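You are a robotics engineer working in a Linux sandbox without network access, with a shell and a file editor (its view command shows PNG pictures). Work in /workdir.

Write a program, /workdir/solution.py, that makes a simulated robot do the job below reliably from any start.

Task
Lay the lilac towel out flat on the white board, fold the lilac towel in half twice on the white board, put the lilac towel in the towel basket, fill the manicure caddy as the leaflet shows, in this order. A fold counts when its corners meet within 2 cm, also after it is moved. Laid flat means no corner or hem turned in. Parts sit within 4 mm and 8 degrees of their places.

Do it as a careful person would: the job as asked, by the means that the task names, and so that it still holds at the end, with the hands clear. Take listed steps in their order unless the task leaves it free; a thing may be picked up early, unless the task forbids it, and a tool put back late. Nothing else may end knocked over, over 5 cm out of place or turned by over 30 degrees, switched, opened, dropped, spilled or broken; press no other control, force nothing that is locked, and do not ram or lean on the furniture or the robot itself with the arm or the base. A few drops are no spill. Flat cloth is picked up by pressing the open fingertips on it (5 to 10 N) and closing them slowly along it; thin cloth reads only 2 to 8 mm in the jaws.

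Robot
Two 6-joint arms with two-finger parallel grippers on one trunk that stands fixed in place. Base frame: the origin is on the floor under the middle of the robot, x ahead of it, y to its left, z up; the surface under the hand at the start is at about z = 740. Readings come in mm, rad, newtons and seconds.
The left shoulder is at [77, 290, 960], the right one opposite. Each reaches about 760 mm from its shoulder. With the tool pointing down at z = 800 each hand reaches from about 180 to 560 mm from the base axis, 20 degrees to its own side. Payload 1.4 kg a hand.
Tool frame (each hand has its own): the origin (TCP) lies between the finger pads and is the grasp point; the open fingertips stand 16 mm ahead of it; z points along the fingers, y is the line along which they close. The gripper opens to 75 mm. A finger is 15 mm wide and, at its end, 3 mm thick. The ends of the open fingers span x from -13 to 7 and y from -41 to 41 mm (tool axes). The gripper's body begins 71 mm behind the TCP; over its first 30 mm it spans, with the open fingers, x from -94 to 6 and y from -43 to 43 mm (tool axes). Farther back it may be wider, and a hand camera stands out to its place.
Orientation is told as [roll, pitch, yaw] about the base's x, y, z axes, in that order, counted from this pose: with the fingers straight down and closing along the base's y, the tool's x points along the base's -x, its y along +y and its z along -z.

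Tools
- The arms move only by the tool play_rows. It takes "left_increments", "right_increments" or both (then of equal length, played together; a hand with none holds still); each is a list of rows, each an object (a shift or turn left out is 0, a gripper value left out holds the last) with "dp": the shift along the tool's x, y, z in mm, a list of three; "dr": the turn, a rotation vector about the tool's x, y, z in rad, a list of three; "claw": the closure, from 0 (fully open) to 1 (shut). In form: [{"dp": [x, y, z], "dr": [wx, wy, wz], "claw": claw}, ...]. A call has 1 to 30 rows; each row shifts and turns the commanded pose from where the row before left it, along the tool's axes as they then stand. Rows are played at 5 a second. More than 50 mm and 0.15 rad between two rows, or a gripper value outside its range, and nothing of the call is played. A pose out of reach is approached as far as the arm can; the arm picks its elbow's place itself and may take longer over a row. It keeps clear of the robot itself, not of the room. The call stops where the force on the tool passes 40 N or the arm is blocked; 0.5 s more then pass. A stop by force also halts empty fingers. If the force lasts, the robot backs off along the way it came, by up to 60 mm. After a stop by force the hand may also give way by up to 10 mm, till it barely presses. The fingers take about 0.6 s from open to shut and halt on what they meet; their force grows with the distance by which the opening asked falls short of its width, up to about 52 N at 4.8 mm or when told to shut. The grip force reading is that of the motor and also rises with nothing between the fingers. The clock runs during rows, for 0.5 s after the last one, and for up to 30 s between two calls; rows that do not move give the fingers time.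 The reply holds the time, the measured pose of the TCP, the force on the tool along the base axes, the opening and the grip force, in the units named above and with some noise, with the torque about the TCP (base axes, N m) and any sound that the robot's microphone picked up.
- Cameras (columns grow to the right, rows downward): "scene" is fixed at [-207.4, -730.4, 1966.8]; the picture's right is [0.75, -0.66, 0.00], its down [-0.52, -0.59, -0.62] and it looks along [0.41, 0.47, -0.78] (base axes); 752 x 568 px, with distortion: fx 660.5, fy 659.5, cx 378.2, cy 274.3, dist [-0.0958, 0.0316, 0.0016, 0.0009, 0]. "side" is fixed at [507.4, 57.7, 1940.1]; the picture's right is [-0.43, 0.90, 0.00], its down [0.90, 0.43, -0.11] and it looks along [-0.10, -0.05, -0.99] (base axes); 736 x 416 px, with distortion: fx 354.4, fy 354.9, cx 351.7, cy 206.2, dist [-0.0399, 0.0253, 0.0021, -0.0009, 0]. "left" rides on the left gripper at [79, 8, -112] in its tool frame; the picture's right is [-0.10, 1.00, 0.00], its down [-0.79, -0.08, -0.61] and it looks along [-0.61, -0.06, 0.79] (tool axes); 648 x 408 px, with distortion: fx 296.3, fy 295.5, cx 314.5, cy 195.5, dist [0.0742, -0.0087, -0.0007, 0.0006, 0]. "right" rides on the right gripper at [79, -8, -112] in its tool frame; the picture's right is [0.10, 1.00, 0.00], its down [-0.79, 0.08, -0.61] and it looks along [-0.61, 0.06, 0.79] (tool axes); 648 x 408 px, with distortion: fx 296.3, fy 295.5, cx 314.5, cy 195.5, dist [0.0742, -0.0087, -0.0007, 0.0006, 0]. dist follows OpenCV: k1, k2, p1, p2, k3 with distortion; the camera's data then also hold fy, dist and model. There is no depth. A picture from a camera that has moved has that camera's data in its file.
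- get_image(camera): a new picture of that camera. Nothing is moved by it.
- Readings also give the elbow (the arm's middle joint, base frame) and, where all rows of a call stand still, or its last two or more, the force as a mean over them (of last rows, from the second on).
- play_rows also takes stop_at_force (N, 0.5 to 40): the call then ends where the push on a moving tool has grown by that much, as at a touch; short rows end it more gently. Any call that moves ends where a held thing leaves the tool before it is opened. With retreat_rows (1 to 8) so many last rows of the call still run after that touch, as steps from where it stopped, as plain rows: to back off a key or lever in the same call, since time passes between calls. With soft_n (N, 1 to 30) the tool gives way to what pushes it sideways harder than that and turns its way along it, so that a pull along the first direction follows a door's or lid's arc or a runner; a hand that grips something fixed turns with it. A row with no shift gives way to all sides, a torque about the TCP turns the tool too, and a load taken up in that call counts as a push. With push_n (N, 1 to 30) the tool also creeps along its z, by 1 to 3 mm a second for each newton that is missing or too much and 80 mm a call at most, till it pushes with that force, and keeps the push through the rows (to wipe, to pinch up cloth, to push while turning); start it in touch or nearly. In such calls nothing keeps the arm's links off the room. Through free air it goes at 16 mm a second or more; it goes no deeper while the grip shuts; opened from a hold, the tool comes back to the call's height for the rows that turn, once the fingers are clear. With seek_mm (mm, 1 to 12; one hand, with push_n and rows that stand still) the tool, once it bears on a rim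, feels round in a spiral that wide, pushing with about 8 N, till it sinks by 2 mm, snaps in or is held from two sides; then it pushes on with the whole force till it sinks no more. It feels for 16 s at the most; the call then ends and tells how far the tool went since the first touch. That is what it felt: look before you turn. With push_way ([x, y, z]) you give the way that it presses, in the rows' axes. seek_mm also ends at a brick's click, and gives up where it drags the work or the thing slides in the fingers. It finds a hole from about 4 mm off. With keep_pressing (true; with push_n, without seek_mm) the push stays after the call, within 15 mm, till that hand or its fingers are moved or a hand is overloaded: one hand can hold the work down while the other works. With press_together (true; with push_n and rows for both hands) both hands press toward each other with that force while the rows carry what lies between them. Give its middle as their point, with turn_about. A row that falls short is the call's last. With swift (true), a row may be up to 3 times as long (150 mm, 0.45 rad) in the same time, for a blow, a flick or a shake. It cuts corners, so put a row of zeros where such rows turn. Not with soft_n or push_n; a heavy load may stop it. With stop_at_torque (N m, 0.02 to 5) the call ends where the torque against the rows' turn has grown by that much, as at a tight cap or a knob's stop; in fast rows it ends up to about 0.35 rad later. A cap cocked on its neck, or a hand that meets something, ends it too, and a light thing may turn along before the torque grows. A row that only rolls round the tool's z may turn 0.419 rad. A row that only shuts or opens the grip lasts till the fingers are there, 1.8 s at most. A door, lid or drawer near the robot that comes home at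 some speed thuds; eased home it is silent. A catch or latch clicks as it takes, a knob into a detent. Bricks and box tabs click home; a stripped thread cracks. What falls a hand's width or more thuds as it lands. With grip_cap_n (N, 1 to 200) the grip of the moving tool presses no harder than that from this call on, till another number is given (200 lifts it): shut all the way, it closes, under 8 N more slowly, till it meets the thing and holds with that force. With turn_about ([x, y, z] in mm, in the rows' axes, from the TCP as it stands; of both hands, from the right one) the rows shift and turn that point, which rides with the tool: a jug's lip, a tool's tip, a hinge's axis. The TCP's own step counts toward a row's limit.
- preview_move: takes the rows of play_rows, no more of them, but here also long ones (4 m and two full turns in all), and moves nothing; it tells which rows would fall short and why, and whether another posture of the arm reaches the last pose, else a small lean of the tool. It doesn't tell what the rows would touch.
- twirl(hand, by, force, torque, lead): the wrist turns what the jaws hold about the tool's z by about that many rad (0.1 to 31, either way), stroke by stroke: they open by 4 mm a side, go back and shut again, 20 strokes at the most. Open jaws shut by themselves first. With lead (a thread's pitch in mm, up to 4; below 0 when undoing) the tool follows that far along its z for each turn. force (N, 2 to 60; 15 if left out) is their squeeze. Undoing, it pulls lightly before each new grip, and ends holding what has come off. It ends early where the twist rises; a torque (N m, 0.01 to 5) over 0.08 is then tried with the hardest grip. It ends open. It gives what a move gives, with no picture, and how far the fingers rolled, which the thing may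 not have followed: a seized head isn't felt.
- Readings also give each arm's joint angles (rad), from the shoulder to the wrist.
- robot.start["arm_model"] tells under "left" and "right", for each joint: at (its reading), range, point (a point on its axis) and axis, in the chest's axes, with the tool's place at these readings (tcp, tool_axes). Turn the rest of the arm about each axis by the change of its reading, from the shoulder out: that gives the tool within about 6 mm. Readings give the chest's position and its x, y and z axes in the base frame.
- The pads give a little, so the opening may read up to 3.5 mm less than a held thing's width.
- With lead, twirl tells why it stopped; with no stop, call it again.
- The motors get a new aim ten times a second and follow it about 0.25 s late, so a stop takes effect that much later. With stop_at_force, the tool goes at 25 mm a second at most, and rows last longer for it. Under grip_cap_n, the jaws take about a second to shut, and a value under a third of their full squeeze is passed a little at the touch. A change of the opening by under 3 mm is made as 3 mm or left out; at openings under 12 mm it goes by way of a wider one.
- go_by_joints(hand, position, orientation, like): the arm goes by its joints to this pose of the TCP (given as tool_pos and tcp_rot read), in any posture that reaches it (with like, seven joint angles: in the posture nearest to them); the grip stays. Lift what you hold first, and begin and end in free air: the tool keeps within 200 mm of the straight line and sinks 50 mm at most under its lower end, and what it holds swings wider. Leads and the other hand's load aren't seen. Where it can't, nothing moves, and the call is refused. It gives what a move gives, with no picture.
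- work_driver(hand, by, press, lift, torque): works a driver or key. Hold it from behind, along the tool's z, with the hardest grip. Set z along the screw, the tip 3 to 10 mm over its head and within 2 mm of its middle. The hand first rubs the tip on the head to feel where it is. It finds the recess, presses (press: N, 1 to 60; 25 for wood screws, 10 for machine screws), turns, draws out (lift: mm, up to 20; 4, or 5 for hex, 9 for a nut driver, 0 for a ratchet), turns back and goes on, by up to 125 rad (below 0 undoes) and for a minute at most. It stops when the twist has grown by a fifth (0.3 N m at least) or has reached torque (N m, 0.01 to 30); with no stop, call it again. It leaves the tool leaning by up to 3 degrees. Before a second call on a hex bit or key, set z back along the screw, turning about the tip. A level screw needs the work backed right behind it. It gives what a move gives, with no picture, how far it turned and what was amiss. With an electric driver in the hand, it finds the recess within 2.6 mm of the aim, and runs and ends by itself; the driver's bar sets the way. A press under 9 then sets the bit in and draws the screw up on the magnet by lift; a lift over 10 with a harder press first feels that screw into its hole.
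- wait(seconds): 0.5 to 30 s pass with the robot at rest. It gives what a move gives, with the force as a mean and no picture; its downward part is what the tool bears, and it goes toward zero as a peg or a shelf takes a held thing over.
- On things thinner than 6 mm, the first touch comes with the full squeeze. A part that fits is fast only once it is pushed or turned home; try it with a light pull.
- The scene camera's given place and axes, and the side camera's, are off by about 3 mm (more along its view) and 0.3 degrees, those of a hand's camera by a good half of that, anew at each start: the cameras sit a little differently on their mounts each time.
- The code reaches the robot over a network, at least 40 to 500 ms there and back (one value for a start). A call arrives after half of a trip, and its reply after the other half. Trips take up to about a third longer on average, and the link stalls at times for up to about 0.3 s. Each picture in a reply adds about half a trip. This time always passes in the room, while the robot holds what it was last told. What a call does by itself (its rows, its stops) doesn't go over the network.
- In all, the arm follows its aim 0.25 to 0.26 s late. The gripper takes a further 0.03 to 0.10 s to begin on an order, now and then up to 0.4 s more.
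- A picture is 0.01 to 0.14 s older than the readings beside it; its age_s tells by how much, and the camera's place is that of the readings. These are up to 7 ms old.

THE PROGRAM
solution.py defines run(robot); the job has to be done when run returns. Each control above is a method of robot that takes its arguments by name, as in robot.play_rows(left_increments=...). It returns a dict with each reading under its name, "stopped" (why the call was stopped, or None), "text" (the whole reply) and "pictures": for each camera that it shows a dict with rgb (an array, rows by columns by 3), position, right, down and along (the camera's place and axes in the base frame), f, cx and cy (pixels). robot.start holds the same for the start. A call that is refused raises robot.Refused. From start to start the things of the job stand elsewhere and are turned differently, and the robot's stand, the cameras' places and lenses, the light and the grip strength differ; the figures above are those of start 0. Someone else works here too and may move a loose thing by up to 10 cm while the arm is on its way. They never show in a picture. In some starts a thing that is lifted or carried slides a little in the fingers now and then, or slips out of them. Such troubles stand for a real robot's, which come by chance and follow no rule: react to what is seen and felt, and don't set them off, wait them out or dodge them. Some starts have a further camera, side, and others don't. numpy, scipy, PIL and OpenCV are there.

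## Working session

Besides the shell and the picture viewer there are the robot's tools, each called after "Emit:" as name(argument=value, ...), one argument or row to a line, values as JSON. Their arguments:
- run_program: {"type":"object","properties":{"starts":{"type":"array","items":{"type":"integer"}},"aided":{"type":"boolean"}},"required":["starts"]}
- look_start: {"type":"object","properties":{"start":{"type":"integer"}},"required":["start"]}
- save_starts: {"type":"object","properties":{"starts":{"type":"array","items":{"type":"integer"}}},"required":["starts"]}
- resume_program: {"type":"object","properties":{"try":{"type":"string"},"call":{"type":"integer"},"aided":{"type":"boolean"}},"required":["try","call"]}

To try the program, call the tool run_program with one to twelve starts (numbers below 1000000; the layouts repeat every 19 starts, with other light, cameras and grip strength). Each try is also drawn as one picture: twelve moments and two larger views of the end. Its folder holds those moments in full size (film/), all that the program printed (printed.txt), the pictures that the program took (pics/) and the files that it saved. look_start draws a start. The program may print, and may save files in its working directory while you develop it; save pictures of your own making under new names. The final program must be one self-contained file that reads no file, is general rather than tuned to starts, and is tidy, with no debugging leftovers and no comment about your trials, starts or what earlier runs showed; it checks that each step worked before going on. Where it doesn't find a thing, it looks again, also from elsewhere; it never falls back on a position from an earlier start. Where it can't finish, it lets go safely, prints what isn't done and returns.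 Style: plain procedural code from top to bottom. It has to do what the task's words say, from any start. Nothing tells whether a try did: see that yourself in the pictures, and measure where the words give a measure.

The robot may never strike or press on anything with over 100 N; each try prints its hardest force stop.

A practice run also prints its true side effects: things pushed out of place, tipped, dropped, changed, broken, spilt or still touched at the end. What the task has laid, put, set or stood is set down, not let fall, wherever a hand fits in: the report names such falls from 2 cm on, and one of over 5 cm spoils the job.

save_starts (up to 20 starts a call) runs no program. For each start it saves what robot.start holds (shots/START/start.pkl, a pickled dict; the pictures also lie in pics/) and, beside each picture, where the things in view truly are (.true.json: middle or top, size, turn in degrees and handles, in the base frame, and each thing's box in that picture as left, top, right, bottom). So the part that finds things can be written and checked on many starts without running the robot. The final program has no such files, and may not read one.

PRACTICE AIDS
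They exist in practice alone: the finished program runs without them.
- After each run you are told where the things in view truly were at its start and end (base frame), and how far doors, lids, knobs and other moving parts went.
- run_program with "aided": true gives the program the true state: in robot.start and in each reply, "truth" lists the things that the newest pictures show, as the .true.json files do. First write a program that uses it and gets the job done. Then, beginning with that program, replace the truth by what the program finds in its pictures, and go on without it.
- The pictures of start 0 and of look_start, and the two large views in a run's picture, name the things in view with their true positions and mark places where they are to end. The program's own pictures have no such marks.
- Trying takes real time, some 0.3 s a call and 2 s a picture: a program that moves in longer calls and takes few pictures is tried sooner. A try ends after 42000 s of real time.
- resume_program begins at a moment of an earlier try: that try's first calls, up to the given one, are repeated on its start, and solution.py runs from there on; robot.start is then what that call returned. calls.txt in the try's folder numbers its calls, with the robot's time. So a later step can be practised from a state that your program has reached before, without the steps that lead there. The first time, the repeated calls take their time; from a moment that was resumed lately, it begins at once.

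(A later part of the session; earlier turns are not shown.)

```bash
cd /workdir; cat src/60_pinch.py src/62_flatten.py
```

```text
# ---------------------------------------------------------------- holding the towel

HEM_INSET, HEM_DEPTH, CORNER_DEPTH = 20.0, 39.0, 45.0


def square_to(way, toward):
    """The unit vector at right angles to way that points more to the side of toward."""
    across = unit([-way[1], way[0]])
    return across if across @ toward >= 0 else -across


def plan_pinch(st, hand, edge, inward, depth, corner=None, thick=2.6, margin=7.0, facing=(0, 0), rock=1.0):
    """How to pinch the towel at its edge, or None: the outer finger beyond the edge, the inner one depth within it.

    The hand leans so that both fingers bear; while they shut, the lean grows up to rock times, to keep the outer one down.
    """
    width = depth + margin
    side, pitch = [grid.ravel() for grid in np.meshgrid([-1, 1], np.arange(-4, 18) * 0.05)]
    yaw = bearing(inward) + side * np.pi / 2
    cost, pose = least_costly(st, hand, at_height(edge + inward * (depth - margin) / 2, BOARD_Z), tool_axes(yaw, pitch),
                              np.abs(pitch - 0.15) + 0.3 * (heading(yaw) @ facing < 0), in_the_way(st, hand), width, 0.07)
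    if pose is None:
        return None
    return SimpleNamespace(edge=edge, inward=inward, depth=depth, margin=margin, width=width, thick=thick, corner=corner, cost=cost,
                           rock=rock, axes=rot_of(np.cross(at_height(inward, 0), UP) * thick / width) @ pose[1])


def pinch_pose(grip, up, shut=0.0):
    """The pose at the pinch's beginning (shut 0) or end (1); the inner finger stays while the outer one sweeps in."""
    along, rock = (grip.depth - grip.margin) / 2 + shut * (grip.width / 2 - 3), 1 / max(1 - shut, 1 / grip.rock)
    axes = rot_of(np.cross(at_height(grip.inward, 0), UP) * (rock - 1) * grip.thick / grip.width) @ grip.axes
    return tip_pose(at_height(grip.edge + along * grip.inward, BOARD_Z + grip.thick * (1 - rock * (1 - shut) / 2) + up), axes)


def aim_pinch(st, hand, grip):
    """Correct a pinch by a picture from above it; False if the towel is not there any more."""
    towel = towel_map(st, look_at_board(st, hand), BOARD_Z + max(grip.thick, 3.0))
    if grip.corner is not None and read_map(towel, ndimage.binary_erosion(towel.seen, iterations=12), grip.corner) > 0.9:
        corner = corner_near(towel, grip.corner, 25)
        if corner is None:
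            return False
        grip.edge, grip.corner = grip.edge + corner - grip.corner, corner
    along = np.arange(-22.0, 50.0)
    strip = grip.edge + along[:, None, None] * grip.inward + np.arange(-7, 8, 2)[:, None] * square_to(grip.inward, grip.inward)
    if read_map(towel, towel.seen, strip[:50]).min() < 0.9:
        return True
    cloth = read_map(towel, towel.mask, strip).max(1) > 0.5
    if not cloth.any():
        return False
    if not cloth[0]:
        grip.edge = grip.edge + along[cloth.argmax()] * grip.inward
    return True


def holds(st, hand):
    return 0.8 < st.reply[hand + "_grip_width"] < 26


def side_by_side(st, spots, things):
    """Poses for these (fingertips, axes) by hand; two hands lean outward as far as keeps them clear of each other."""
    if len(spots) == 1:
        return {hand: leaning(st, hand, *spot, things) for hand, spot in spots.items()}
    hinge = unit(np.cross(UP, spots["left"][0] - spots["right"][0]))
    for lean in np.arange(0, 0.7, 0.15):
        poses = {hand: leaning(st, hand, tip, rot_of(SIDE[hand] * lean * hinge) @ axes, things) for hand, (tip, axes) in spots.items()}
        if arms_apart(st, poses) > 15:
            break
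    return poses


def carry(st, ways, speed):
    """Take the hands through their lists of (fingertips, axes); False if the towel has left one of them."""
    poses = [side_by_side(st, dict(zip(ways, spots)), round_the_board(st)) for spots in zip(*ways.values())]
    arrived = go(st, {hand: [pose[hand] for pose in poses] for hand in ways}, speed)
    st.grips = {hand: grip for hand, grip in st.grips.items() if holds(st, hand)}
    return arrived and all(hand in st.grips for hand in ways)


def pinch(st, grips, force=7.0, high=14.0):
    """Pinch the towel and raise it a little; False unless each of these hands has got it."""
    things = in_the_way(st, next(iter(grips)))
    park(st, [hand for hand in HANDS if hand not in grips and hand not in st.grips])
    above = side_by_side(st, {hand: (at_height(grip.edge + grip.inward * grip.depth / 2, BOARD_Z + high + 60), grip.axes)
                              for hand, grip in grips.items()}, things)
    if not swing_to(st, above, things, {hand: grip.width for hand, grip in grips.items()}):
        return False
    for hand, grip in grips.items():
        if not aim_pinch(st, hand, grip) and norm(grip.edge - st.missed) > 15:
            st.missed = grip.edge
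            return False
    if not go(st, {hand: [pinch_pose(grip, high)] for hand, grip in grips.items()}, 18):
        return False
    settle(st, {hand: pinch_pose(grip, high) for hand, grip in grips.items()}, 2.5, 1)
    pushes = {hand: [pressing(hand, joints_to_read(st, hand, *pinch_pose(grip, 1, shut)), at_height(1.5 * shut ** 0.3 * grip.inward, -force))
                     for shut in np.linspace(0, 1, 9)] for hand, grip in grips.items()}
    if not (go(st, {hand: [pinch_pose(grip, 3)] for hand, grip in grips.items()}, 8)
            and shift_aims(st, {hand: push[0] for hand, push in pushes.items()})):
        return False
    play(st, {hand: push[1:] for hand, push in pushes.items()}, {hand: np.linspace(grip.width, 0, 9)[1:] for hand, grip in grips.items()})
    for hand, grip in grips.items():
        grip.tip = tip_now(st, hand)
    st.grips.update(grips)
    return carry(st, {hand: [(grip.tip + 30 * UP, grip.axes)] for hand, grip in grips.items()}, 12)


def let_go(st, hands, width=40.0, way=(0, 0), steps=((0, 30), (0, 80))):
    """Open the fingers and leave in steps of (along this way, up)."""
    set_jaws(st, {hand: width for hand in hands}, 3)
    st.grips = {hand: grip for hand, grip in st.grips.items() if hand not in hands}
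    go(st, {hand: [leaning(st, hand, tip_now(st, hand) + at_height(along * np.asarray(way), up), pose_now(st, hand)[1], round_the_board(st), width)
                   for along, up in steps] for hand in hands}, 14)


def brush_out(st, way):
    """Let go of a hem and brush over it, so that it unrolls."""
    let_go(st, HANDS, 40.0, way, ((18, 3), (38, 7), (42, 70)))


def lay_back(st):
    """Lay the towel back to where it was pinched and let go of it."""
    if st.grips:
        carry(st, {hand: [((tip_now(st, hand) + grip.tip) / 2 + 30 * UP, grip.axes), (grip.tip + 10 * UP, grip.axes)]
                   for hand, grip in st.grips.items()}, 16)
    low = [hand for hand in HANDS if hand in st.grips or tip_now(st, hand)[2] < 800]
    if low:
        let_go(st, low)


# ---------------------------------------------------------------- laying the towel out flat
#
# Held by the two corners of one hem, the towel hangs open and can be laid down flat. Where no such two corners
# show, one hand draws the towel out over the board: its last end is a corner, and so is the one across from that.

DIAGONAL_SPAN = 365.0


def flat_place(st):
    """Where the middle of the flat towel belongs, in the board's axes: on the board, and clear of the robot's shelf."""
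    return np.array([np.clip(395.0 - pose_of(st, "board")[0], -23.0, 33.0), 0.0])


def rated_corners(st, towel):
    """The outline's corners, each with the chance that it is one of the towel's own."""
    corners = towel_corners(towel)
    for corner in corners:
        corner.like = max(corner.like, 0.4 * (towel.area > 0.92 * TOWEL_LONG * TOWEL_SHORT and abs(corner.opening - np.pi / 2) < 0.3))
        hinted = [sure for place, sure in st.hints if norm(corner.place - place) < 40 and corner.opening < 2.0]
        corner.sure = max(corner.like, 0.12 * np.exp(-corner.opening), *hinted)
        corner.luck = np.exp(st.random.normal(0, 0.03 * st.rounds))
    return corners


def plan_corner(st, hand, corner, toward):
    """The best pinch at a corner for a pull toward this way, or None.

    Of the cloth in the fingers, lead is to face the other hand, or crease if the towel is laid on its other face.
    """
    hem, other = corner.sides[np.argsort(-corner.sides @ toward)]
    by_hem = hem @ toward > corner.inward @ toward
    options = [(0.2, corner.place, corner.inward, CORNER_DEPTH)]
    if by_hem and corner.like > 0.3:
        options.append((0.0, corner.place + HEM_INSET * hem, square_to(hem, other), HEM_DEPTH))
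    grips = []
    for cost, edge, inward, depth in options:
        lead, crease = (hem, square_to(inward, hem - other)) if by_hem else (inward, inward)
        grip = plan_pinch(st, hand, edge, inward, depth, corner.place if corner.like > 0.5 else None, facing=crease * by_hem)
        if grip is not None:
            grip.cost, grip.sure, grip.lead, grip.crease = grip.cost + cost, corner.sure, lead, crease
            grips.append(grip)
    return min(grips, key=lambda grip: grip.cost, default=None)


def cost_of_both(st, grips):
    """The cost of two pinches at once; without end if one is out of reach or the arms would meet."""
    if None in grips.values() or arms_apart(st, {hand: pinch_pose(grip, 20) for hand, grip in grips.items()}) < 15:
        return np.inf
    return sum(grip.cost for grip in grips.values())


def hem_shows(towel, a, b):
    """From 0 to 1: how plainly an edge runs all the way between two corners, with nothing lying across it."""
    share, across = np.linspace(0.22, 0.92, 36)[:, None], square_to(b - a, (0, 1))
    slope = np.abs(np.tensordot(across, np.gradient(towel.shade - towel.mask, CELL), 1))
    first, last, bulge = [grid.ravel() for grid in np.meshgrid(*[np.arange(-reach, reach + 1, 3.0) for reach in (21, 9, 15)])]
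    aside = (1 - share) * first + share * last + 4 * share * (1 - share) * bulge
    paths = read_map(towel, ndimage.maximum_filter(slope, 2), a + share[..., None] * (b - a) + aside[..., None] * across)
    grain = np.median(slope[towel.mask]) + 0.001
    return np.clip(np.percentile(paths, 12, axis=0).max() / grain - 1.3, 0, 1)


def pair_worth(towel, a, b):
    """What it is worth to hold these two corners: most those of a long hem, least those of a diagonal."""
    span = norm(a.place - b.place)
    if span < 190:
        return 0.0
    shows, chance = hem_shows(towel, a.place, b.place), a.sure * b.sure
    odds = 1 + 6 * shows * np.exp(-(min(abs(span - TOWEL_SHORT + 8), abs(span - TOWEL_LONG + 8)) / 25) ** 2)
    worth = np.interp(span, (190, 240, 290, 320, 385, 400), (0.0, 0.65, 0.65, 1.0, 1.0, 0.0)) * (0.25 + 0.75 * shows)
    return chance * odds / (1 + chance * (odds - 1)) * max(worth, 0.25 * (span > 340)) * a.luck * b.luck


def best_pair(st, towel, corners):
    """Pinches for both hands at the likely ends of a hem, or None."""
    best = (0.17, None)
    for left in corners:
        for right in corners:
            way = right.place - left.place
            worth = pair_worth(towel, left, right) * (0.6 + 0.2 * (left.like + right.like)) * (way[1] < -0.25 * norm(way))
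            if worth > best[0]:
                grips = {"left": plan_corner(st, "left", left, way), "right": plan_corner(st, "right", right, -way)}
                best = max(best, (worth * np.exp(-0.2 * cost_of_both(st, grips)), grips), key=lambda item: item[0])
    return best[1]


def best_turn(st, towel):
    """For an open towel that lies crosswise: pinches near the ends of a diagonal and the angle to turn it by; or None."""
    box = cv2.boxPoints(cv2.minAreaRect(outline(towel)[0].astype(np.float32))).astype(float)
    along = square_to(min(box[1] - box[0], box[2] - box[1], key=norm), (1, 0))
    if towel.area < 0.85 * TOWEL_LONG * TOWEL_SHORT or along[0] < 0.75:
        return None
    best, left = (np.inf, None), square_to(along, (0, 1))
    for offset in (130, -130, 90, -90):
        grips = {hand: plan_pinch(st, hand, box.mean(0) + SIDE[hand] * (offset * along + TOWEL_SHORT / 2 * left),
                                  -SIDE[hand] * left, HEM_DEPTH) for hand in HANDS}
        angle = pose_of(st, "board")[2] + np.sign(offset) * np.pi / 2 - bearing(along)
        best = min(best, (cost_of_both(st, grips) + abs(angle) - abs(offset) / 30, (grips, angle)), key=lambda item: item[0])
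    return best[1]


def best_single(st, towel, corners, anywhere):
    """A pinch for one hand at the likeliest corner or, if asked for or where none is in reach, anywhere on the towel."""
    options = [(corner.sure * corner.luck, hand, plan_corner(st, hand, corner, corner.inward)) for corner in corners for hand in HANDS]
    inside = towel.grid[ndimage.binary_erosion(towel.mask, iterations=12)]
    for spot in st.random.permutation(inside)[:6]:
        for hand in HANDS:
            inward = heading(azimuth(hand, spot) + np.pi / 2)
            grip = plan_pinch(st, hand, spot - 20 * inward, inward, CORNER_DEPTH)
            if grip is not None:
                grip.sure = 0.0
            options.append((10.0 if anywhere else 0.005, hand, grip))
    options = [(worth * np.exp(-0.5 * grip.cost + 0.15 * SIDE[hand]), {hand: grip}) for worth, hand, grip in options if grip is not None]
    if not options:
        raise GiveUp("the towel is out of reach")
    return max(options, key=lambda item: item[0])[1]


def turned(grip, way, to):
    """The pinch's axes, turned about the upright so that this way of the cloth in it points that way."""
    return turn(2, bearing(to) - bearing(way)) @ grip.axes


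def draw_out(st, hand):
    """Let the towel hang from one hand, then trail it over the board to that hand's side, keeping hold."""
    grip, board = st.grips[hand], pose_of(st, "board")
    begin = np.array([np.clip(board[0] - 110, 280, 350), board[1] - (190 if hand == "left" else -150)])
    end = np.array([np.clip(board[0] + 130, 520, 610), board[1] + 190 * SIDE[hand]])
    axes, tip = turned(grip, grip.inward, begin - end), tip_now(st, hand)
    grip.lead = grip.crease = grip.inward
    park(st, [OTHER[hand]])
    over = at_height((tip[:2] + board[:2]) / 2, max(tip[2], 1000))
    if not carry(st, {hand: [(over, pose_now(st, hand)[1]), (at_height(begin, 1190), axes)]}, 35):
        return False
    way = [(at_height(begin + share * (end - begin), z), axes) for share, z in ((0.12, 1130), (0.5, 980), (0.85, 860), (1, 815))]
    return carry(st, {hand: way}, 25)


def second_corner(st, hand):
    """While the other hand holds the towel: a pinch for this one at another corner than it has just left, or None."""
    left_at = tip_now(st, hand)[:2]
    other, tip, points = st.grips[OTHER[hand]], tip_now(st, OTHER[hand]), board_points(st)
    towel = towel_map(st, look_over(st, hand, points[norm(points[:, :2] - tip[:2]) > 170]))
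    edge, raised = outline(towel)[0], tip[2] > BOARD_Z + 40
    if not len(edge):
        return None
    st.hints = [(edge[norm(edge - tip[:2]).argmax()], 0.45)] * int(raised)
    held = SimpleNamespace(place=tip[:2] + (45 if raised else 25) * unit(tip[:2] - edge.mean(0)), sure=0.9, luck=1.0)
    best = (0.05, None)
    for corner in rated_corners(st, towel) if other.sure > 0.3 else ():
        worth = pair_worth(towel, held, corner)
        grip = plan_corner(st, hand, corner, held.place - corner.place) if worth > best[0] else None
        if grip is not None and arms_apart(st, {hand: pinch_pose(grip, 20), OTHER[hand]: pose_now(st, OTHER[hand])}) > 15:
            best = max(best, (worth * np.exp(-0.3 * grip.cost), grip if raised or norm(corner.place - left_at) > 70 else None), key=lambda item: item[0])
    return best[1]


def spread_out(st):
    """Lift the towel by both hands, pull its hem straight and lay it down from the board's near end to its far end.

    Gives the span between the hands, or zero if the towel was lost.
    """
    grips, board = dict(st.grips), pose_of(st, "board")
    tips = {hand: tip_now(st, hand) for hand in HANDS}
    way, middle = (tips["left"] - tips["right"])[:2], (tips["left"] + tips["right"])[:2] / 2
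    axes = {hand: turned(grip, grip.lead if SIDE[hand] * cross(grip.lead, grip.inward) < 0 else grip.crease,
                         -SIDE[hand] * heading(board[2] + np.pi / 2)) for hand, grip in grips.items()}
    ahead, aside = flat_place(st)

    def ways(half, *spots):
        return {hand: [(placed(board, [x, aside + SIDE[hand] * half, z]), axes[hand]) for x, z in spots] for hand in HANDS}

    half, hang = np.clip(norm(way) / 2 - 15, 95, 145), np.clip(430.0 - board[0], -60, 60)
    swing, centre = wrap(board[2] + np.pi / 2 - bearing(way)), placed(board, [hang, aside, 0])[:2]
    lift = {hand: [(at_height(middle + share * (centre - middle) + SIDE[hand] * reach * heading(bearing(way) + share * swing), z),
                    axes[hand] if share > 0.6 else turn(2, share * swing) @ pose_now(st, hand)[1])
                   for share, reach, z in ((0, norm(way) / 2 - 10, 880), (0.35, half, 1000), (0.7, half, 1060), (1, half, 1080))] for hand in HANDS}
    if not carry(st, lift, 30):
        return 0.0
    for half in np.arange(half + 15, 240, 12.5):
        if not carry(st, ways(half, (hang, 1080)), 10):
            return 0.0
        span = norm(tip_now(st, "left") - tip_now(st, "right"))
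        if 2 * half - span > 14:
            break
    length, end = TOWEL_SHORT - 30, ahead + TOWEL_SHORT / 2 - 30
    if span < 285:
        length, end, aside = TOWEL_LONG - 30, min(end + 92, 668 - board[0], 195), np.clip(-board[1], -50, 30)
    spots = [(end - back, BOARD_Z + up) for back, up in ((length + 25, length + 60), (length + 12, length + 10),
                                                         (0.65 * length, 0.69 * length), (0.22 * length, 0.26 * length), (0, 10))]
    if not carry(st, ways(span / 2 + 2, spots[0]), 25) or not carry(st, ways(span / 2 + 2, *spots[1:]), 20):
        return 0.0
    sure, beyond = (0.85, (0, 28)) if span > DIAGONAL_SPAN else (0.55, (20, 20))
    st.hints = [(tip_now(st, hand)[:2] + turn(2, board[2])[:2, :2] @ (beyond[0], SIDE[hand] * beyond[1]), sure) for hand in HANDS]
    return span


def turn_round(st, angle):
    """Slide the open towel round on the board, and to its place."""
    grips = dict(st.grips)
    middle = (grips["left"].tip + grips["right"].tip) / 2
    shift = placed(pose_of(st, "board"), [*flat_place(st), BOARD_Z]) - at_height(middle, BOARD_Z)
    carry(st, {hand: [(at_height(middle + share * shift + 1.01 * turn(2, share * angle) @ (grip.tip - middle), BOARD_Z + 14),
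                       turn(2, share * angle) @ grip.axes) for share in np.linspace(0, 1, 9)] for hand, grip in grips.items()}, 16)
    st.hints = []


def work_toward_hem(st):
    """Go from the present hold to one at the two ends of a hem, and spread the towel by that."""
    lying = False
    for _ in range(4):
        if len(st.grips) == 1:
            hand = next(iter(st.grips))
            second = (lying or draw_out(st, hand)) and second_corner(st, OTHER[hand])
            if not second or not pinch(st, {OTHER[hand]: second}):
                return
        span = spread_out(st)
        lying = span > DIAGONAL_SPAN
        if lying:
            let_go(st, ["right"])
            st.grips["left"].lead = st.grips["left"].crease = st.grips["left"].inward
            st.grips["left"].sure = 0.9
        elif span > 0:
            brush_out(st, heading(pose_of(st, "board")[2]))
        if len(st.grips) != 1:
            return


def open_up(st, towel):
    """One round of opening the towel; it ends with the hands empty. Rounds that gain nothing lead to a fresh start."""
    st.rounds += 1
    st.stale, st.widest = (st.stale + 1) * (towel.area < st.widest + 3000), max(st.widest, towel.area)
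    corners = rated_corners(st, towel)
    grips, angle = best_turn(st, towel) or (best_pair(st, towel, corners), None)
    if grips is None or st.stale > 3:
        grips, angle = best_single(st, towel, corners, st.rounds % 8 == 0), None
        st.widest = 0.0
    if not pinch(st, grips):
        lay_back(st)
    elif angle is not None:
        turn_round(st, angle)
    else:
        work_toward_hem(st)
    set_down(st)


def set_down(st):
    """Lower the hands that hold the towel to the board, let go, and take all hands up."""
    low = {hand: [(at_height(tip_now(st, hand), BOARD_Z + 20), pose_now(st, hand)[1])] for hand in st.grips if tip_now(st, hand)[2] > BOARD_Z + 30}
    if low:
        carry(st, low, 20)
    hands = [hand for hand in HANDS if hand in st.grips or tip_now(st, hand)[2] < 800]
    if hands:
        let_go(st, hands)
```

```bash
cd /workdir; cat src/64_fold.py src/90_run.py; cat dev/rig.py dev/e8.py dev/mk.sh
```

```text
# ---------------------------------------------------------------- folding the towel and putting it away

# Flat, halved and quartered: the sides along the board's x and y, and the height of the outline.
SHAPES = (((TOWEL_SHORT + 3, TOWEL_LONG + 3), CLOTH_Z), ((140.0, TOWEL_LONG), 753.0), ((143.0, 186.0), 762.0))

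# In the second fold the inner ply runs ahead of the outer one; the first fold leaves it short by as much.
PLY_LEAD = {"left": -11.0, "right": 4.0}


def arc(begin, end, axes, shares):
    """Spots on the arch over which a hem is carried from begin to just above end."""
    rise = 0.4 * norm((end - begin)[:2]) * np.interp(shares, (0, 0.25, 0.5, 0.8, 1), (0, 0.68, 1, 0.55, 0.1))
    return [(begin + share * (end - begin) + up * UP, axes) for share, up in zip(shares, rise)]


def fold_over(st, targets, offsets, pulls, height, z):
    """Carry the pinched hems over to where they meet the target corners, as the cameras find those.

    offsets lead from each target to the fingertips' last place; pulls first draw the whole towel along.
    A free hand takes the last look, from beyond the corner, where the lowest ply makes the outline.
    """
    grips = dict(st.grips)
    begins = {hand: grip.tip + at_height(pulls[hand], 0) for hand, grip in grips.items()}
    targets = {hand: targets[hand] + pulls[hand] for hand in grips}

    def arcs(*shares):
        return {hand: arc(begins[hand], at_height(targets[hand] + offsets[hand], BOARD_Z + height), grip.axes, shares)
                for hand, grip in grips.items()}

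    if not carry(st, {hand: [(begins[hand] + at_height(15 * grip.inward, 50), grip.axes)] + arcs(0.3, 0.5)[hand]
                      for hand, grip in grips.items()}, 14):
        return False
    for within, shares in ((45, (0.8, 0.95)), (20, (1.0,))):
        for hand, grip in grips.items():
            view, level = look_at_board(st, hand), z
            if OTHER[hand] not in grips and shares[0] == 1:
                about = at_height(targets[hand] + 40 * grip.inward + rectangle((150, 190)), BOARD_Z)
                view, level = look_over(st, OTHER[hand], about, [], 300.0), CLOTH_Z + 2
                park(st, [OTHER[hand]])
            found = corner_near(towel_map(st, view, level), targets[hand], within)
            if found is not None and unit(view.place - at_height(found, level))[2] > 0.6:
                targets[hand] = found
        if not carry(st, arcs(*shares), 12):
            return False
    settle(st, {hand: leaning(st, hand, *way[0], round_the_board(st)) for hand, way in arcs(1.0).items()}, 2.0, 2)
    return carry(st, {hand: [(at_height(targets[hand] + offsets[hand], BOARD_Z + height), grip.axes)] for hand, grip in grips.items()}, 8)


def fold_forward(st, corners):
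    """Both hands lay the near hem on the far one, where they reach it well."""
    board, grips, hems = pose_of(st, "board"), {}, {}
    if local_to(board, (corners[0, "left"] + corners[1, "left"]) / 2)[1] > 197:
        return False
    for hand in HANDS:
        near, far = corners[0, hand], corners[1, hand]
        hems[hand] = unit(corners[0, OTHER[hand]] - near)
        grips[hand] = plan_pinch(st, hand, near + HEM_INSET * hems[hand], square_to(hems[hand], far - near), HEM_DEPTH, near)
    if None in grips.values():
        return False
    if not pinch(st, grips):
        lay_back(st)
        return True
    far_hem = max(500.0 - board[0], -24.0) + 8
    pull = min(far_hem - np.mean([local_to(board, corners[1, hand])[0] for hand in HANDS]), 0) * heading(board[2])
    offsets = {}
    for hand, grip in grips.items():
        hem = unit(corners[1, OTHER[hand]] - corners[1, hand])
        offsets[hand] = ((grip.tip[:2] - grip.corner) @ hems[hand] - PLY_LEAD[hand]) * hem - (HEM_DEPTH - 2) * square_to(hem, grip.inward)
    if fold_over(st, {hand: corners[1, hand] for hand in HANDS}, offsets, {hand: pull for hand in HANDS}, 17, CLOTH_Z + 3):
        brush_out(st, grips["left"].inward)
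    else:
        lay_back(st)
    return True


def fold_across(st, corners):
    """The left hand lays the left end on the right one."""
    hem = unit(corners[1, "right"] - corners[1, "left"])
    end = unit(corners[0, "left"] - corners[1, "left"])
    grip = plan_pinch(st, "left", corners[1, "left"] + 55 * end, hem, 55.0, corners[1, "left"], 6.0, 9.0)
    if grip is None:
        return False
    if not pinch(st, {"left": grip}, 9.0, 25.0):
        lay_back(st)
        return True
    back = square_to(hem, end)
    offset = ((grip.tip[:2] - grip.corner) @ back - 3) * back - 53 * hem
    left, right = local_to(pose_of(st, "board"), np.array([grip.edge, corners[1, "right"]]))[:, 1]
    out_of_reach = norm(corners[1, "right"] + offset - arm_base("left")[:2]) - 530
    pull = -np.clip(max(out_of_reach, -170 - right), 0, BOARD_SIZE[1] / 2 + 35 - left) * hem
    if fold_over(st, {"left": corners[1, "right"]}, {"left": offset}, {"left": pull}, 30, SHAPES[1][1] + 3):
        let_go(st, ["left"], 45.0, -hem, ((0, 20), (45, 40), (60, 80)))
    else:
        lay_back(st)
    return True


def basket_in(st, view):
    """The basket's pose, or None: its wicker walls are rough and dark from foot to rim."""
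    board, walls = pose_of(st, "board"), 1.0
    light = np.log(view.soft.sum(-1))
    for z in (BOARD_Z + 6, BASKET_RIM - 20, BASKET_RIM - 6):
        grid = level_grid(board[:2] - (330, 720), board[:2] + (300, -60), 2.0, z)
        pixels = project(view, grid)
        level = sample(light, pixels)
        rough = cv2.GaussianBlur(np.abs(level - cv2.medianBlur(level, 5)), (0, 0), 1.5)
        dark = np.log(0.5 * st.white.sum()) - cv2.GaussianBlur(level, (0, 0), 1.0)
        walls = np.minimum(walls, in_sight(view, pixels) * np.clip(np.minimum(rough / 0.012, 1 + dark / 0.2), 0, 1))
    fit, pose = best_rectangle(walls, grid, BASKET_SIZE, ((-15, -3, 1), (6, 22, -0.5), (-42, -26, -0.5)), np.radians(np.arange(-90, 90, 3)))
    st.flaws = fit
    return pose if fit > 0.33 else None


def basket_points(pose):
    return placed(pose, level_grid((-160, -140), (161, 141), 40, BASKET_RIM).reshape(-1, 3))


def find_basket(st):
    """Look for the basket to the right of the board; gives the view that shows it."""
    park(st, ["left"])
    views, st.basket = [], None
    for ahead, aside in ((-40, -390), (-40, -390), (60, -480), (-120, -480)):
        views.append(look_over(st, "right", basket_points([*placed(pose_of(st, "board"), [ahead, aside, 0])[:2], 0.0]), views))
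        st.basket = basket_in(st, views[-1])
        if st.basket is not None:
            return views[-1]
    raise GiveUp("the towel basket is not to be seen")


def put_away(st, corners):
    """The right hand takes the folded towel by its open end, so that its corners stay together, and lays it in the basket."""
    find_basket(st)
    end = corners[0, "right"] - corners[1, "right"]
    inward = square_to(end, corners[1, "left"] - corners[1, "right"])
    grip = plan_pinch(st, "right", corners[1, "right"] + 45 * unit(end), inward, 45.0, None, 11.0, 9.0, rock=2.0)
    if grip is None:
        return False
    move_folded(st, grip, SHAPES[2][0][1], st.basket, 0.0)
    return True


def move_folded(st, grip, size, pose, drag):
    length, inward = size - grip.depth + 10, at_height(grip.inward, 0)
    if not pinch(st, {"right": grip}, 10.0, 45.0) or not carry(st, {"right": [(grip.tip + ahead * inward + up * UP, grip.axes)
                                                                              for ahead, up in ((0.3 * length, 0.7 * length), (0.7 * length, length + 80))]}, 16):
        lay_back(st)
        return
    way = at_height(heading(pose[2]), 0)
    axes = turned(grip, grip.inward, way)
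    last = at_height(pose, BOARD_Z + 24) + way * (grip.depth - size / 2 - 5)
    spots = [(last + ahead * way + up * UP, axes) for ahead, up in ((length + drag, length + 70), (length + drag, length - 5),
                                                                  (0.65 * length + 0.6 * drag, 0.7 * length), (0.2 * length, 0.3 * length), (4, 14), (0, 0))]
    if carry(st, {"right": spots[:1]}, 22) and carry(st, {"right": spots[1:]}, 12):
        let_go(st, ["right"], 45.0, -way[:2], ((20, 6), (26, 30), (26, 80)))
    else:
        lay_back(st)


def in_basket(st):
    """Whether the towel lies within the basket, still in its folded shape."""
    edge = outline(towel_map(st, find_basket(st), SHAPES[2][1]))[0]
    if len(edge) < 80:
        return False
    size = np.sort(cv2.minAreaRect(edge.astype(np.float32))[1])
    st.flaws = size, np.abs(local_to(st.basket, edge)).max(0)
    return (np.abs(local_to(st.basket, edge)) < BASKET_SIZE / 2 - 4).all() and (np.abs(size - SHAPES[2][0]) < 22).all()


def shape_of(st, towel, reached):
    """The towel's stage and corners, or None. Where a fold's outline does not fit, look again from elsewhere."""
    views = [towel.view]
    for hand in ("left", None):
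        for stage in range(reached, -1, -1):
            corners = as_rectangle(st, views[-1], *SHAPES[stage])
            if corners is not None:
                return stage, corners
        if hand and reached > 0:
            edge = outline(towel)[0][::8]
            points = at_height(np.r_[edge + 45 * unit(edge - edge.mean(0)), (edge + edge.mean(0)) / 2], CLOTH_Z)
            hand = "left" if edge[:, 1].mean() > 40 else "right"
            park(st, [OTHER[hand]])
            views.append(look_over(st, hand, points, views, 400.0))
    return None


def tend_towel(st):
    """Look at the towel and take the step that its shape calls for, till it lies folded in the basket."""
    steps, reached = (fold_forward, fold_across, put_away), 0
    for _ in range(30):
        towel = see_towel(st)
        note_white(st, [towel.view])
        stage, corners = shape_of(st, towel, reached) or (None, None)
        if corners is not None and steps[stage](st, corners):
            if stage == 2 and in_basket(st):
                return
            reached, st.rounds, st.widest, st.hints = min(stage + 1, 2), 0, 0.0, []
        else:
            reached = 0
            open_up(st, towel)
    raise GiveUp("the towel does not get flat and folded")


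# ---------------------------------------------------------------- the job

def start_state(robot):
    start = robot.start
    st = SimpleNamespace(robot=robot, reply=start, camera={}, aim={}, seen_at={}, adrift={hand: False for hand in HANDS})
    st.bottles, st.in_hand, st.white = leaflet_order(), None, np.array([220.0, 205.0, 185.0])
    st.grips, st.hints, st.missed, st.random = {}, [], np.zeros(2), np.random.default_rng(0)
    st.rounds, st.stale, st.widest, st.basket = 0, 0, 0.0, None
    st.belief = np.zeros(52)
    st.doubt = np.diag(np.r_[ARM_SIGMA, ARM_SIGMA, [100.0, 100.0, 1.0] * 2] ** 2)
    for hand in HANDS:
        place, axes = read_pose(start, hand)
        view = raw_view(hand, start["pictures"][hand] if hand in start.get("pictures", {})
                        else robot.get_image(camera=hand)["pictures"][hand])
        view.place, view.axes = axes.T @ (view.place - place), axes.T @ view.axes
        st.camera[hand] = view
        st.aim[hand] = st.seen_at[hand] = joints_for(hand, place, axes)
    return st


def let_go_safely(st):
    """Put down whatever the hands hold and take them out of the way."""
    try:
        set_down(st)
        if st.in_hand is not None:
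            bottle, plan = st.in_hand
            plan.put = plan.take
            stand_bottle(st, bottle, plan, bottle.foot)
        park(st, HANDS)
    except (GiveUp, st.robot.Refused) as trouble:
        print("The hands could not be cleared:", trouble)


def run(robot):
    st = start_state(robot)
    undone = ["flatten, fold and put away the towel", "fill the manicure caddy"]
    try:
        locate_board(st, [make_view(st, name, picture) for name, picture in robot.start["pictures"].items()])
        for step in (tend_towel, fill_caddy):
            step(st)
            park(st, HANDS)
            undone.pop(0)
        print("The towel lies folded in its basket and the caddy is filled.")
    except (GiveUp, robot.Refused) as trouble:
        print(f"Stopped: {trouble}. Not done: {'; '.join(undone)}.")
        let_go_safely(st)


# ======== experiment rig (development only)
import os, pickle, time, copy, traceback
np.set_printoptions(precision=1, suppress=True, linewidth=200)
RUN = int(os.path.basename(os.getcwd()).split('_')[0]) if os.path.basename(os.getcwd())[0].isdigit() else int(os.environ.get('RUN', 0))
START = int(os.getcwd().split('_start')[-1].split('_')[0]) if '_start' in os.getcwd() else 0


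class Logged:
    def __init__(self, robot):
        self.robot, self.start, self.Refused, self.log, self.st, self.truth, self.tag = robot, robot.start, robot.Refused, [], None, robot.start.get('truth'), ''
        self.known = {}
        self.t0 = time.time()
        self.note(robot.start)

    def note(self, r):
        for t in r.get('truth') or []:
            if 'centre' in t: self.known[t['name']] = t

    def __getattr__(self, name):
        def call(**kw):
            r = getattr(self.robot, name)(**kw)
            self.note(r)
            keep = {k: v for k, v in r.items() if k not in ('pictures', 'truth')}
            keep['pictures'] = {c: {k: v for k, v in p.items() if k != 'rgb'} for c, p in (r.get('pictures') or {}).items()}
            self.log.append(dict(n=len(self.log) + 1, call=name, kw=kw, tag=self.tag, r=keep, real=time.time() - self.t0, truth=dict(self.known),
                                 aim=dict(self.st.aim) if self.st else None, belief=self.st.belief.copy() if self.st else None,
                                 doubt=self.st.doubt.astype(np.float32) if self.st and name == 'get_image' else None,
                                 seen_at=dict(self.st.seen_at) if self.st else None))
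            if r.get('stopped') or 'out of reach' in r.get('text', ''):
                say("   !! call", len(self.log), self.tag, r.get('stopped'), [l for l in r['text'].split(chr(10)) if 'reach' in l])
            return r
        return call

    def save(self):
        pickle.dump(self.log, open('log.pkl', 'wb'))


def mine(st, p):
    """A true place in my frame (by the board)."""
    b = st.robot.known['white board']
    p = np.asarray(p, float)
    return placed(pose_of(st, 'board'), at_height(local_to(np.array([*b['centre'][:2], np.radians(b['yaw'] + 90)]), p), p[..., 2]))


def own_corners(st):
    return mine(st, st.robot.known['lilac towel']['own_corners'])


def tell(st, tag, hands=()):
    st.robot.tag = tag
    t = st.robot.known.get('lilac towel', {})
    s = '%s #%d t=%.0f real=%.0f open=%s' % (tag, len(st.robot.log), st.reply['t'], time.time() - st.robot.t0, t.get('lies_open'))
    for h in hands:
        p, R = pose_now(st, h)
        s += ' | %s %s w=%.1f F=%s' % (h[0], p, st.reply[h + '_grip_width'], st.reply[h + '_force'])
        if t:
            c = (own_corners(st) - p) @ R
            k = norm(c).argmin()
            s += ' corner%d in tool %s' % (k, c[k])
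    say(s)


def resumed(robot):
    """The state that an earlier try had at the call from which this one goes on."""
    import glob
    here = robot.start
    for d in sorted(glob.glob('/workdir/runs/*_start%d' % START) + glob.glob('/workdir/runs/*_start%d_*' % START), reverse=True):
        if not os.path.exists(d + '/log.pkl') or os.path.samefile(d, '.'): continue
        L = pickle.load(open(d + '/log.pkl', 'rb'))
        for i, l in enumerate(L):
            r = l['r']
            if 't' in r and abs(r['t'] - here['t']) < 0.6 and all(norm(np.subtract(r[h + '_tool_pos'], here[h + '_tool_pos'])) < 1.5 for h in HANDS):
                say('resumed from', d, l['n'], r['t'], here['t'])
                first = pickle.load(open(d + '/start.pkl', 'rb'))
                st = start_state(SimpleNamespace(start=first))
                shots = [e for e in L if e['doubt'] is not None]
                st.doubt = ([e for e in shots if e['n'] > l['n']] or shots[-1:])[0]['doubt'].astype(float)
                st.robot, st.reply, st.belief, st.aim, st.seen_at = robot, here, l['belief'].copy(), dict(l['aim']), dict(l['seen_at'])
                robot.known = {**l['truth'], **robot.known}
                return st, first
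    raise SystemExit('no such moment')


def experiment(robot, body):
    robot = Logged(robot)
    if robot.start['t'] > 0.5:
        st, first = resumed(robot)
    else:
        st, first = start_state(robot), robot.start
    robot.st = st
    pickle.dump({k: ({c: {**p, 'rgb': np.zeros(p['rgb'].shape, np.uint8)} for c, p in v.items() if c in HANDS} if k == 'pictures' else v) for k, v in first.items()}, open('start.pkl', 'wb'))
    try:
        body(st)
    except Exception:
        say(traceback.format_exc())
    finally:
        robot.save()


def say(*a):
    with open('res.txt', 'a') as f: print(*a, file=f)
print_ = print



DEPTH = [0]
def trace(name, after=None, before=None):
    """Log each call of a function of the program."""
    inner = globals()[name]
    def outer(st, *a, **k):
        n0, t0, tag = len(st.robot.log), st.reply['t'], st.robot.tag
        label = ' '.join([name] + [x if isinstance(x, str) else x.name for x in a if isinstance(x, str) or hasattr(x, 'socket')])
        st.robot.tag = label
        if before: say('  ' * DEPTH[0] + '> ' + label, before(st, *a, **k))
        DEPTH[0] += 1
        try: r = inner(st, *a, **k)
        finally: DEPTH[0] -= 1; st.robot.tag = tag
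        try: extra = after(st, r, *a, **k) if after else r
        except Exception as e: extra = 'log failed %r' % e
        if extra != 'quiet': say('  ' * DEPTH[0] + label, '#%d-%d t=%.0f+%.0f' % (n0, len(st.robot.log), t0, st.reply['t'] - t0), extra)
        if DEPTH[0] <= 1: st.robot.save()
        return r
    globals()[name] = outer


def ints(x): return np.round(x).astype(int).tolist()
def r1(x): return np.round(x, 1).tolist()
NAMES={'remover':'remover bottle','cuticle oil':'cuticle oil bottle','hand cream':'hand cream pot','base coat':'base coat bottle','red lacquer':'red lacquer bottle','plum lacquer':'plum lacquer bottle','top coat':'top coat bottle'}
def true_foot(st,b):
    t=st.robot.known[NAMES[b.name]]; return np.array([*t['centre'][:2],t['centre'][2]-b.height/2])
def true_hole(st,b):
    c=st.robot.known['manicure caddy']; return placed([*c['centre'][:2],np.radians(c['yaw'])],at_height(b.socket,CADDY_Z))
def rel(st,b): return r1(true_foot(st,b)-true_hole(st,b)), st.robot.known[NAMES[b.name]]['tilt']


def trace_bottles():
    trace('locate_board', lambda st, r, v: r1(pose_of(st, 'board')[:2] - st.robot.known['white board']['centre'][:2]))
    trace('survey_kit', lambda st, r: (r1(pose_of(st, 'caddy')[:2] - mine(st, st.robot.known['manicure caddy']['centre'])[:2]),
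          [None if b.foot is None else int(norm((b.foot - mine(st, true_foot(st, b)))[:2])) for b in st.bottles]))
    trace('take_bottle', lambda st, r, b, p, t: (r, 'hold', p.hold, 'lean %.2f tilt %.1f' % (np.arccos(-p.take[2, 2]), p.tilt), st.reply['left_grip_width'], st.reply['left_grip_force']))
    trace('look_with_bottle', lambda st, r, b, p, *a: (bool(r), 'mid', r1(held_pose(st, p)[0] + b.height / 2 * (held_pose(st, p)[1] - UP) - socket_of(st, b, CADDY_Z)), 'true', rel(st, b)))
    trace('release_bottle', lambda st, r, b, p: 'quiet', lambda st, b, p: (r1(held_pose(st, p)[0] - socket_of(st, b, CADDY_Z)), rel(st, b)))
    trace('seat_bottle', lambda st, r, b, p: (r, rel(st, b)))
    trace('stand_bottle', lambda st, r, b, *a: rel(st, b))
    trace('in_socket', lambda st, r, b, v: 'quiet' if r else (len(v), rel(st, b)))
    trace('fill_socket', lambda st, r, b: '')
    trace('fill_caddy', lambda st, r: [rel(st, b) for b in st.bottles])


def towel_truth(st): return st.robot.known.get('lilac towel', {})
def near_true(st, p):
    d = norm(own_corners(st)[:, :2] - np.asarray(p)[:2]); return '%d:%d' % (d.argmin(), d.min())
def in_tool(st, h):
    p, R = pose_now(st, h); c = (own_corners(st) - p) @ R; k = norm(c).argmin()
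    return '%s w%.1f c%d%s' % (h[0], st.reply[h + '_grip_width'], k, ints(c[k]))
def on_board(st): return [ints(at_height(local_to(pose_of(st, 'board'), c), c[2] - BOARD_Z)) for c in own_corners(st)]
def gaps(st):
    c = own_corners(st); d = norm(c[:, None, :2] - c[None, :, :2]); e = norm(c[:, None] - c[None])
    return 'pairs %s spread %d (3d %d)' % (sorted(ints(np.sort(d, 1)[:, 1])), d.max(), e.max())
def flaws(st): return {k: round(float(v), 1) for k, v in st.flaws.items() if v >= 0.9} if isinstance(getattr(st, 'flaws', 0), dict) else ''


class Late(Exception): pass


def trace_cloth(limit=1e9):
    def seen(st, r, *a):
        return 'open %s area %.2f' % (towel_truth(st).get('lies_open'), r.area / 100300), ['%.2f@%s' % (c.like, near_true(st, c.place)) for c in towel_corners(r) if c.like > 0.1]
    inner = globals()['see_towel']
    def limited(st, *a):
        if st.reply['t'] - st.robot.start['t'] > limit: raise Late()
        return inner(st, *a)
    globals()['see_towel'] = limited
    trace('see_towel', seen)
    trace('shape_of', lambda st, r, towel, reached: (r and r[0], flaws(st), on_board(st)) if r or reached or towel.area > 90000 else 'quiet')
    trace('open_up', lambda st, r, t: 'quiet')
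    trace('pinch', lambda st, r, grips, *a: (r, ['%s %.2f d%d' % (in_tool(st, h), getattr(g, 'sure', 1), g.depth) for h, g in grips.items()]))
    trace('draw_out', lambda st, r, h: (r, in_tool(st, h)))
    trace('second_corner', lambda st, r, h: r and '%.2f@%s' % (r.sure, near_true(st, r.edge)))
    trace('spread_out', lambda st, r: ('span %d' % r, [in_tool(st, h) for h in HANDS]))
    trace('lay_back', lambda st, r: '')
    trace('turn_round', lambda st, r, a: ('%.2f' % a, on_board(st)))
    trace('fold_over', lambda st, r, *a: (r, [in_tool(st, h) for h in st.grips], gaps(st)))
    for name in ('fold_forward', 'fold_across', 'put_away'): trace(name, lambda st, r, c: (r, gaps(st), on_board(st)))
    trace('find_basket', lambda st, r: ('fit %.2f' % st.flaws, r1(st.basket[:2] - mine(st, st.robot.known["towel basket"]['centre'])[:2])))
    trace('in_basket', lambda st, r: (r, st.flaws, gaps(st), ints(own_corners(st)[:, 2])))
    trace('tend_towel', lambda st, r: 'TOWEL DONE')
trace_bottles(); trace_cloth(440)
MOVES=[0]; TRIALS=2
_put,_find,_in=put_away,find_basket,in_basket
def put_away(st,corners):
    global END_INSET,find_basket
    END_INSET=(22.0,37.0)[(START+MOVES[0])%2]; MOVES[0]+=1
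    say('  move',MOVES[0],'inset',END_INSET)
    if MOVES[0]<=TRIALS and st.reply['t']<340:
        b=pose_of(st,'board'); m=local_to(b,np.mean(list(corners.values()),0)); m[1]=max(m[1],-60)
        find_basket=lambda st:(np.array([*placed(b,[*m,0])[:2],b[2]+np.pi/2]),None)
    else: MOVES[0]+=10
    try: return _put(st,corners)
    finally: find_basket=_find
def in_basket(st): return MOVES[0]>10 and _in(st)
def body(st):
    locate_board(st,[make_view(st,n,p) for n,p in st.robot.start['pictures'].items()])
    try: tend_towel(st)
    except (Late, GiveUp) as e: say('cloth stopped', repr(e)); return
def run(robot): experiment(robot,body)
#!/bin/bash
# mk.sh experiment.py : solution.py = src + rig + experiment
cd /workdir; cat dev/rig.py "$@" > /tmp/extra.py; python3 dev/build.py /tmp/extra.py; python3 -m py_compile solution.py
```

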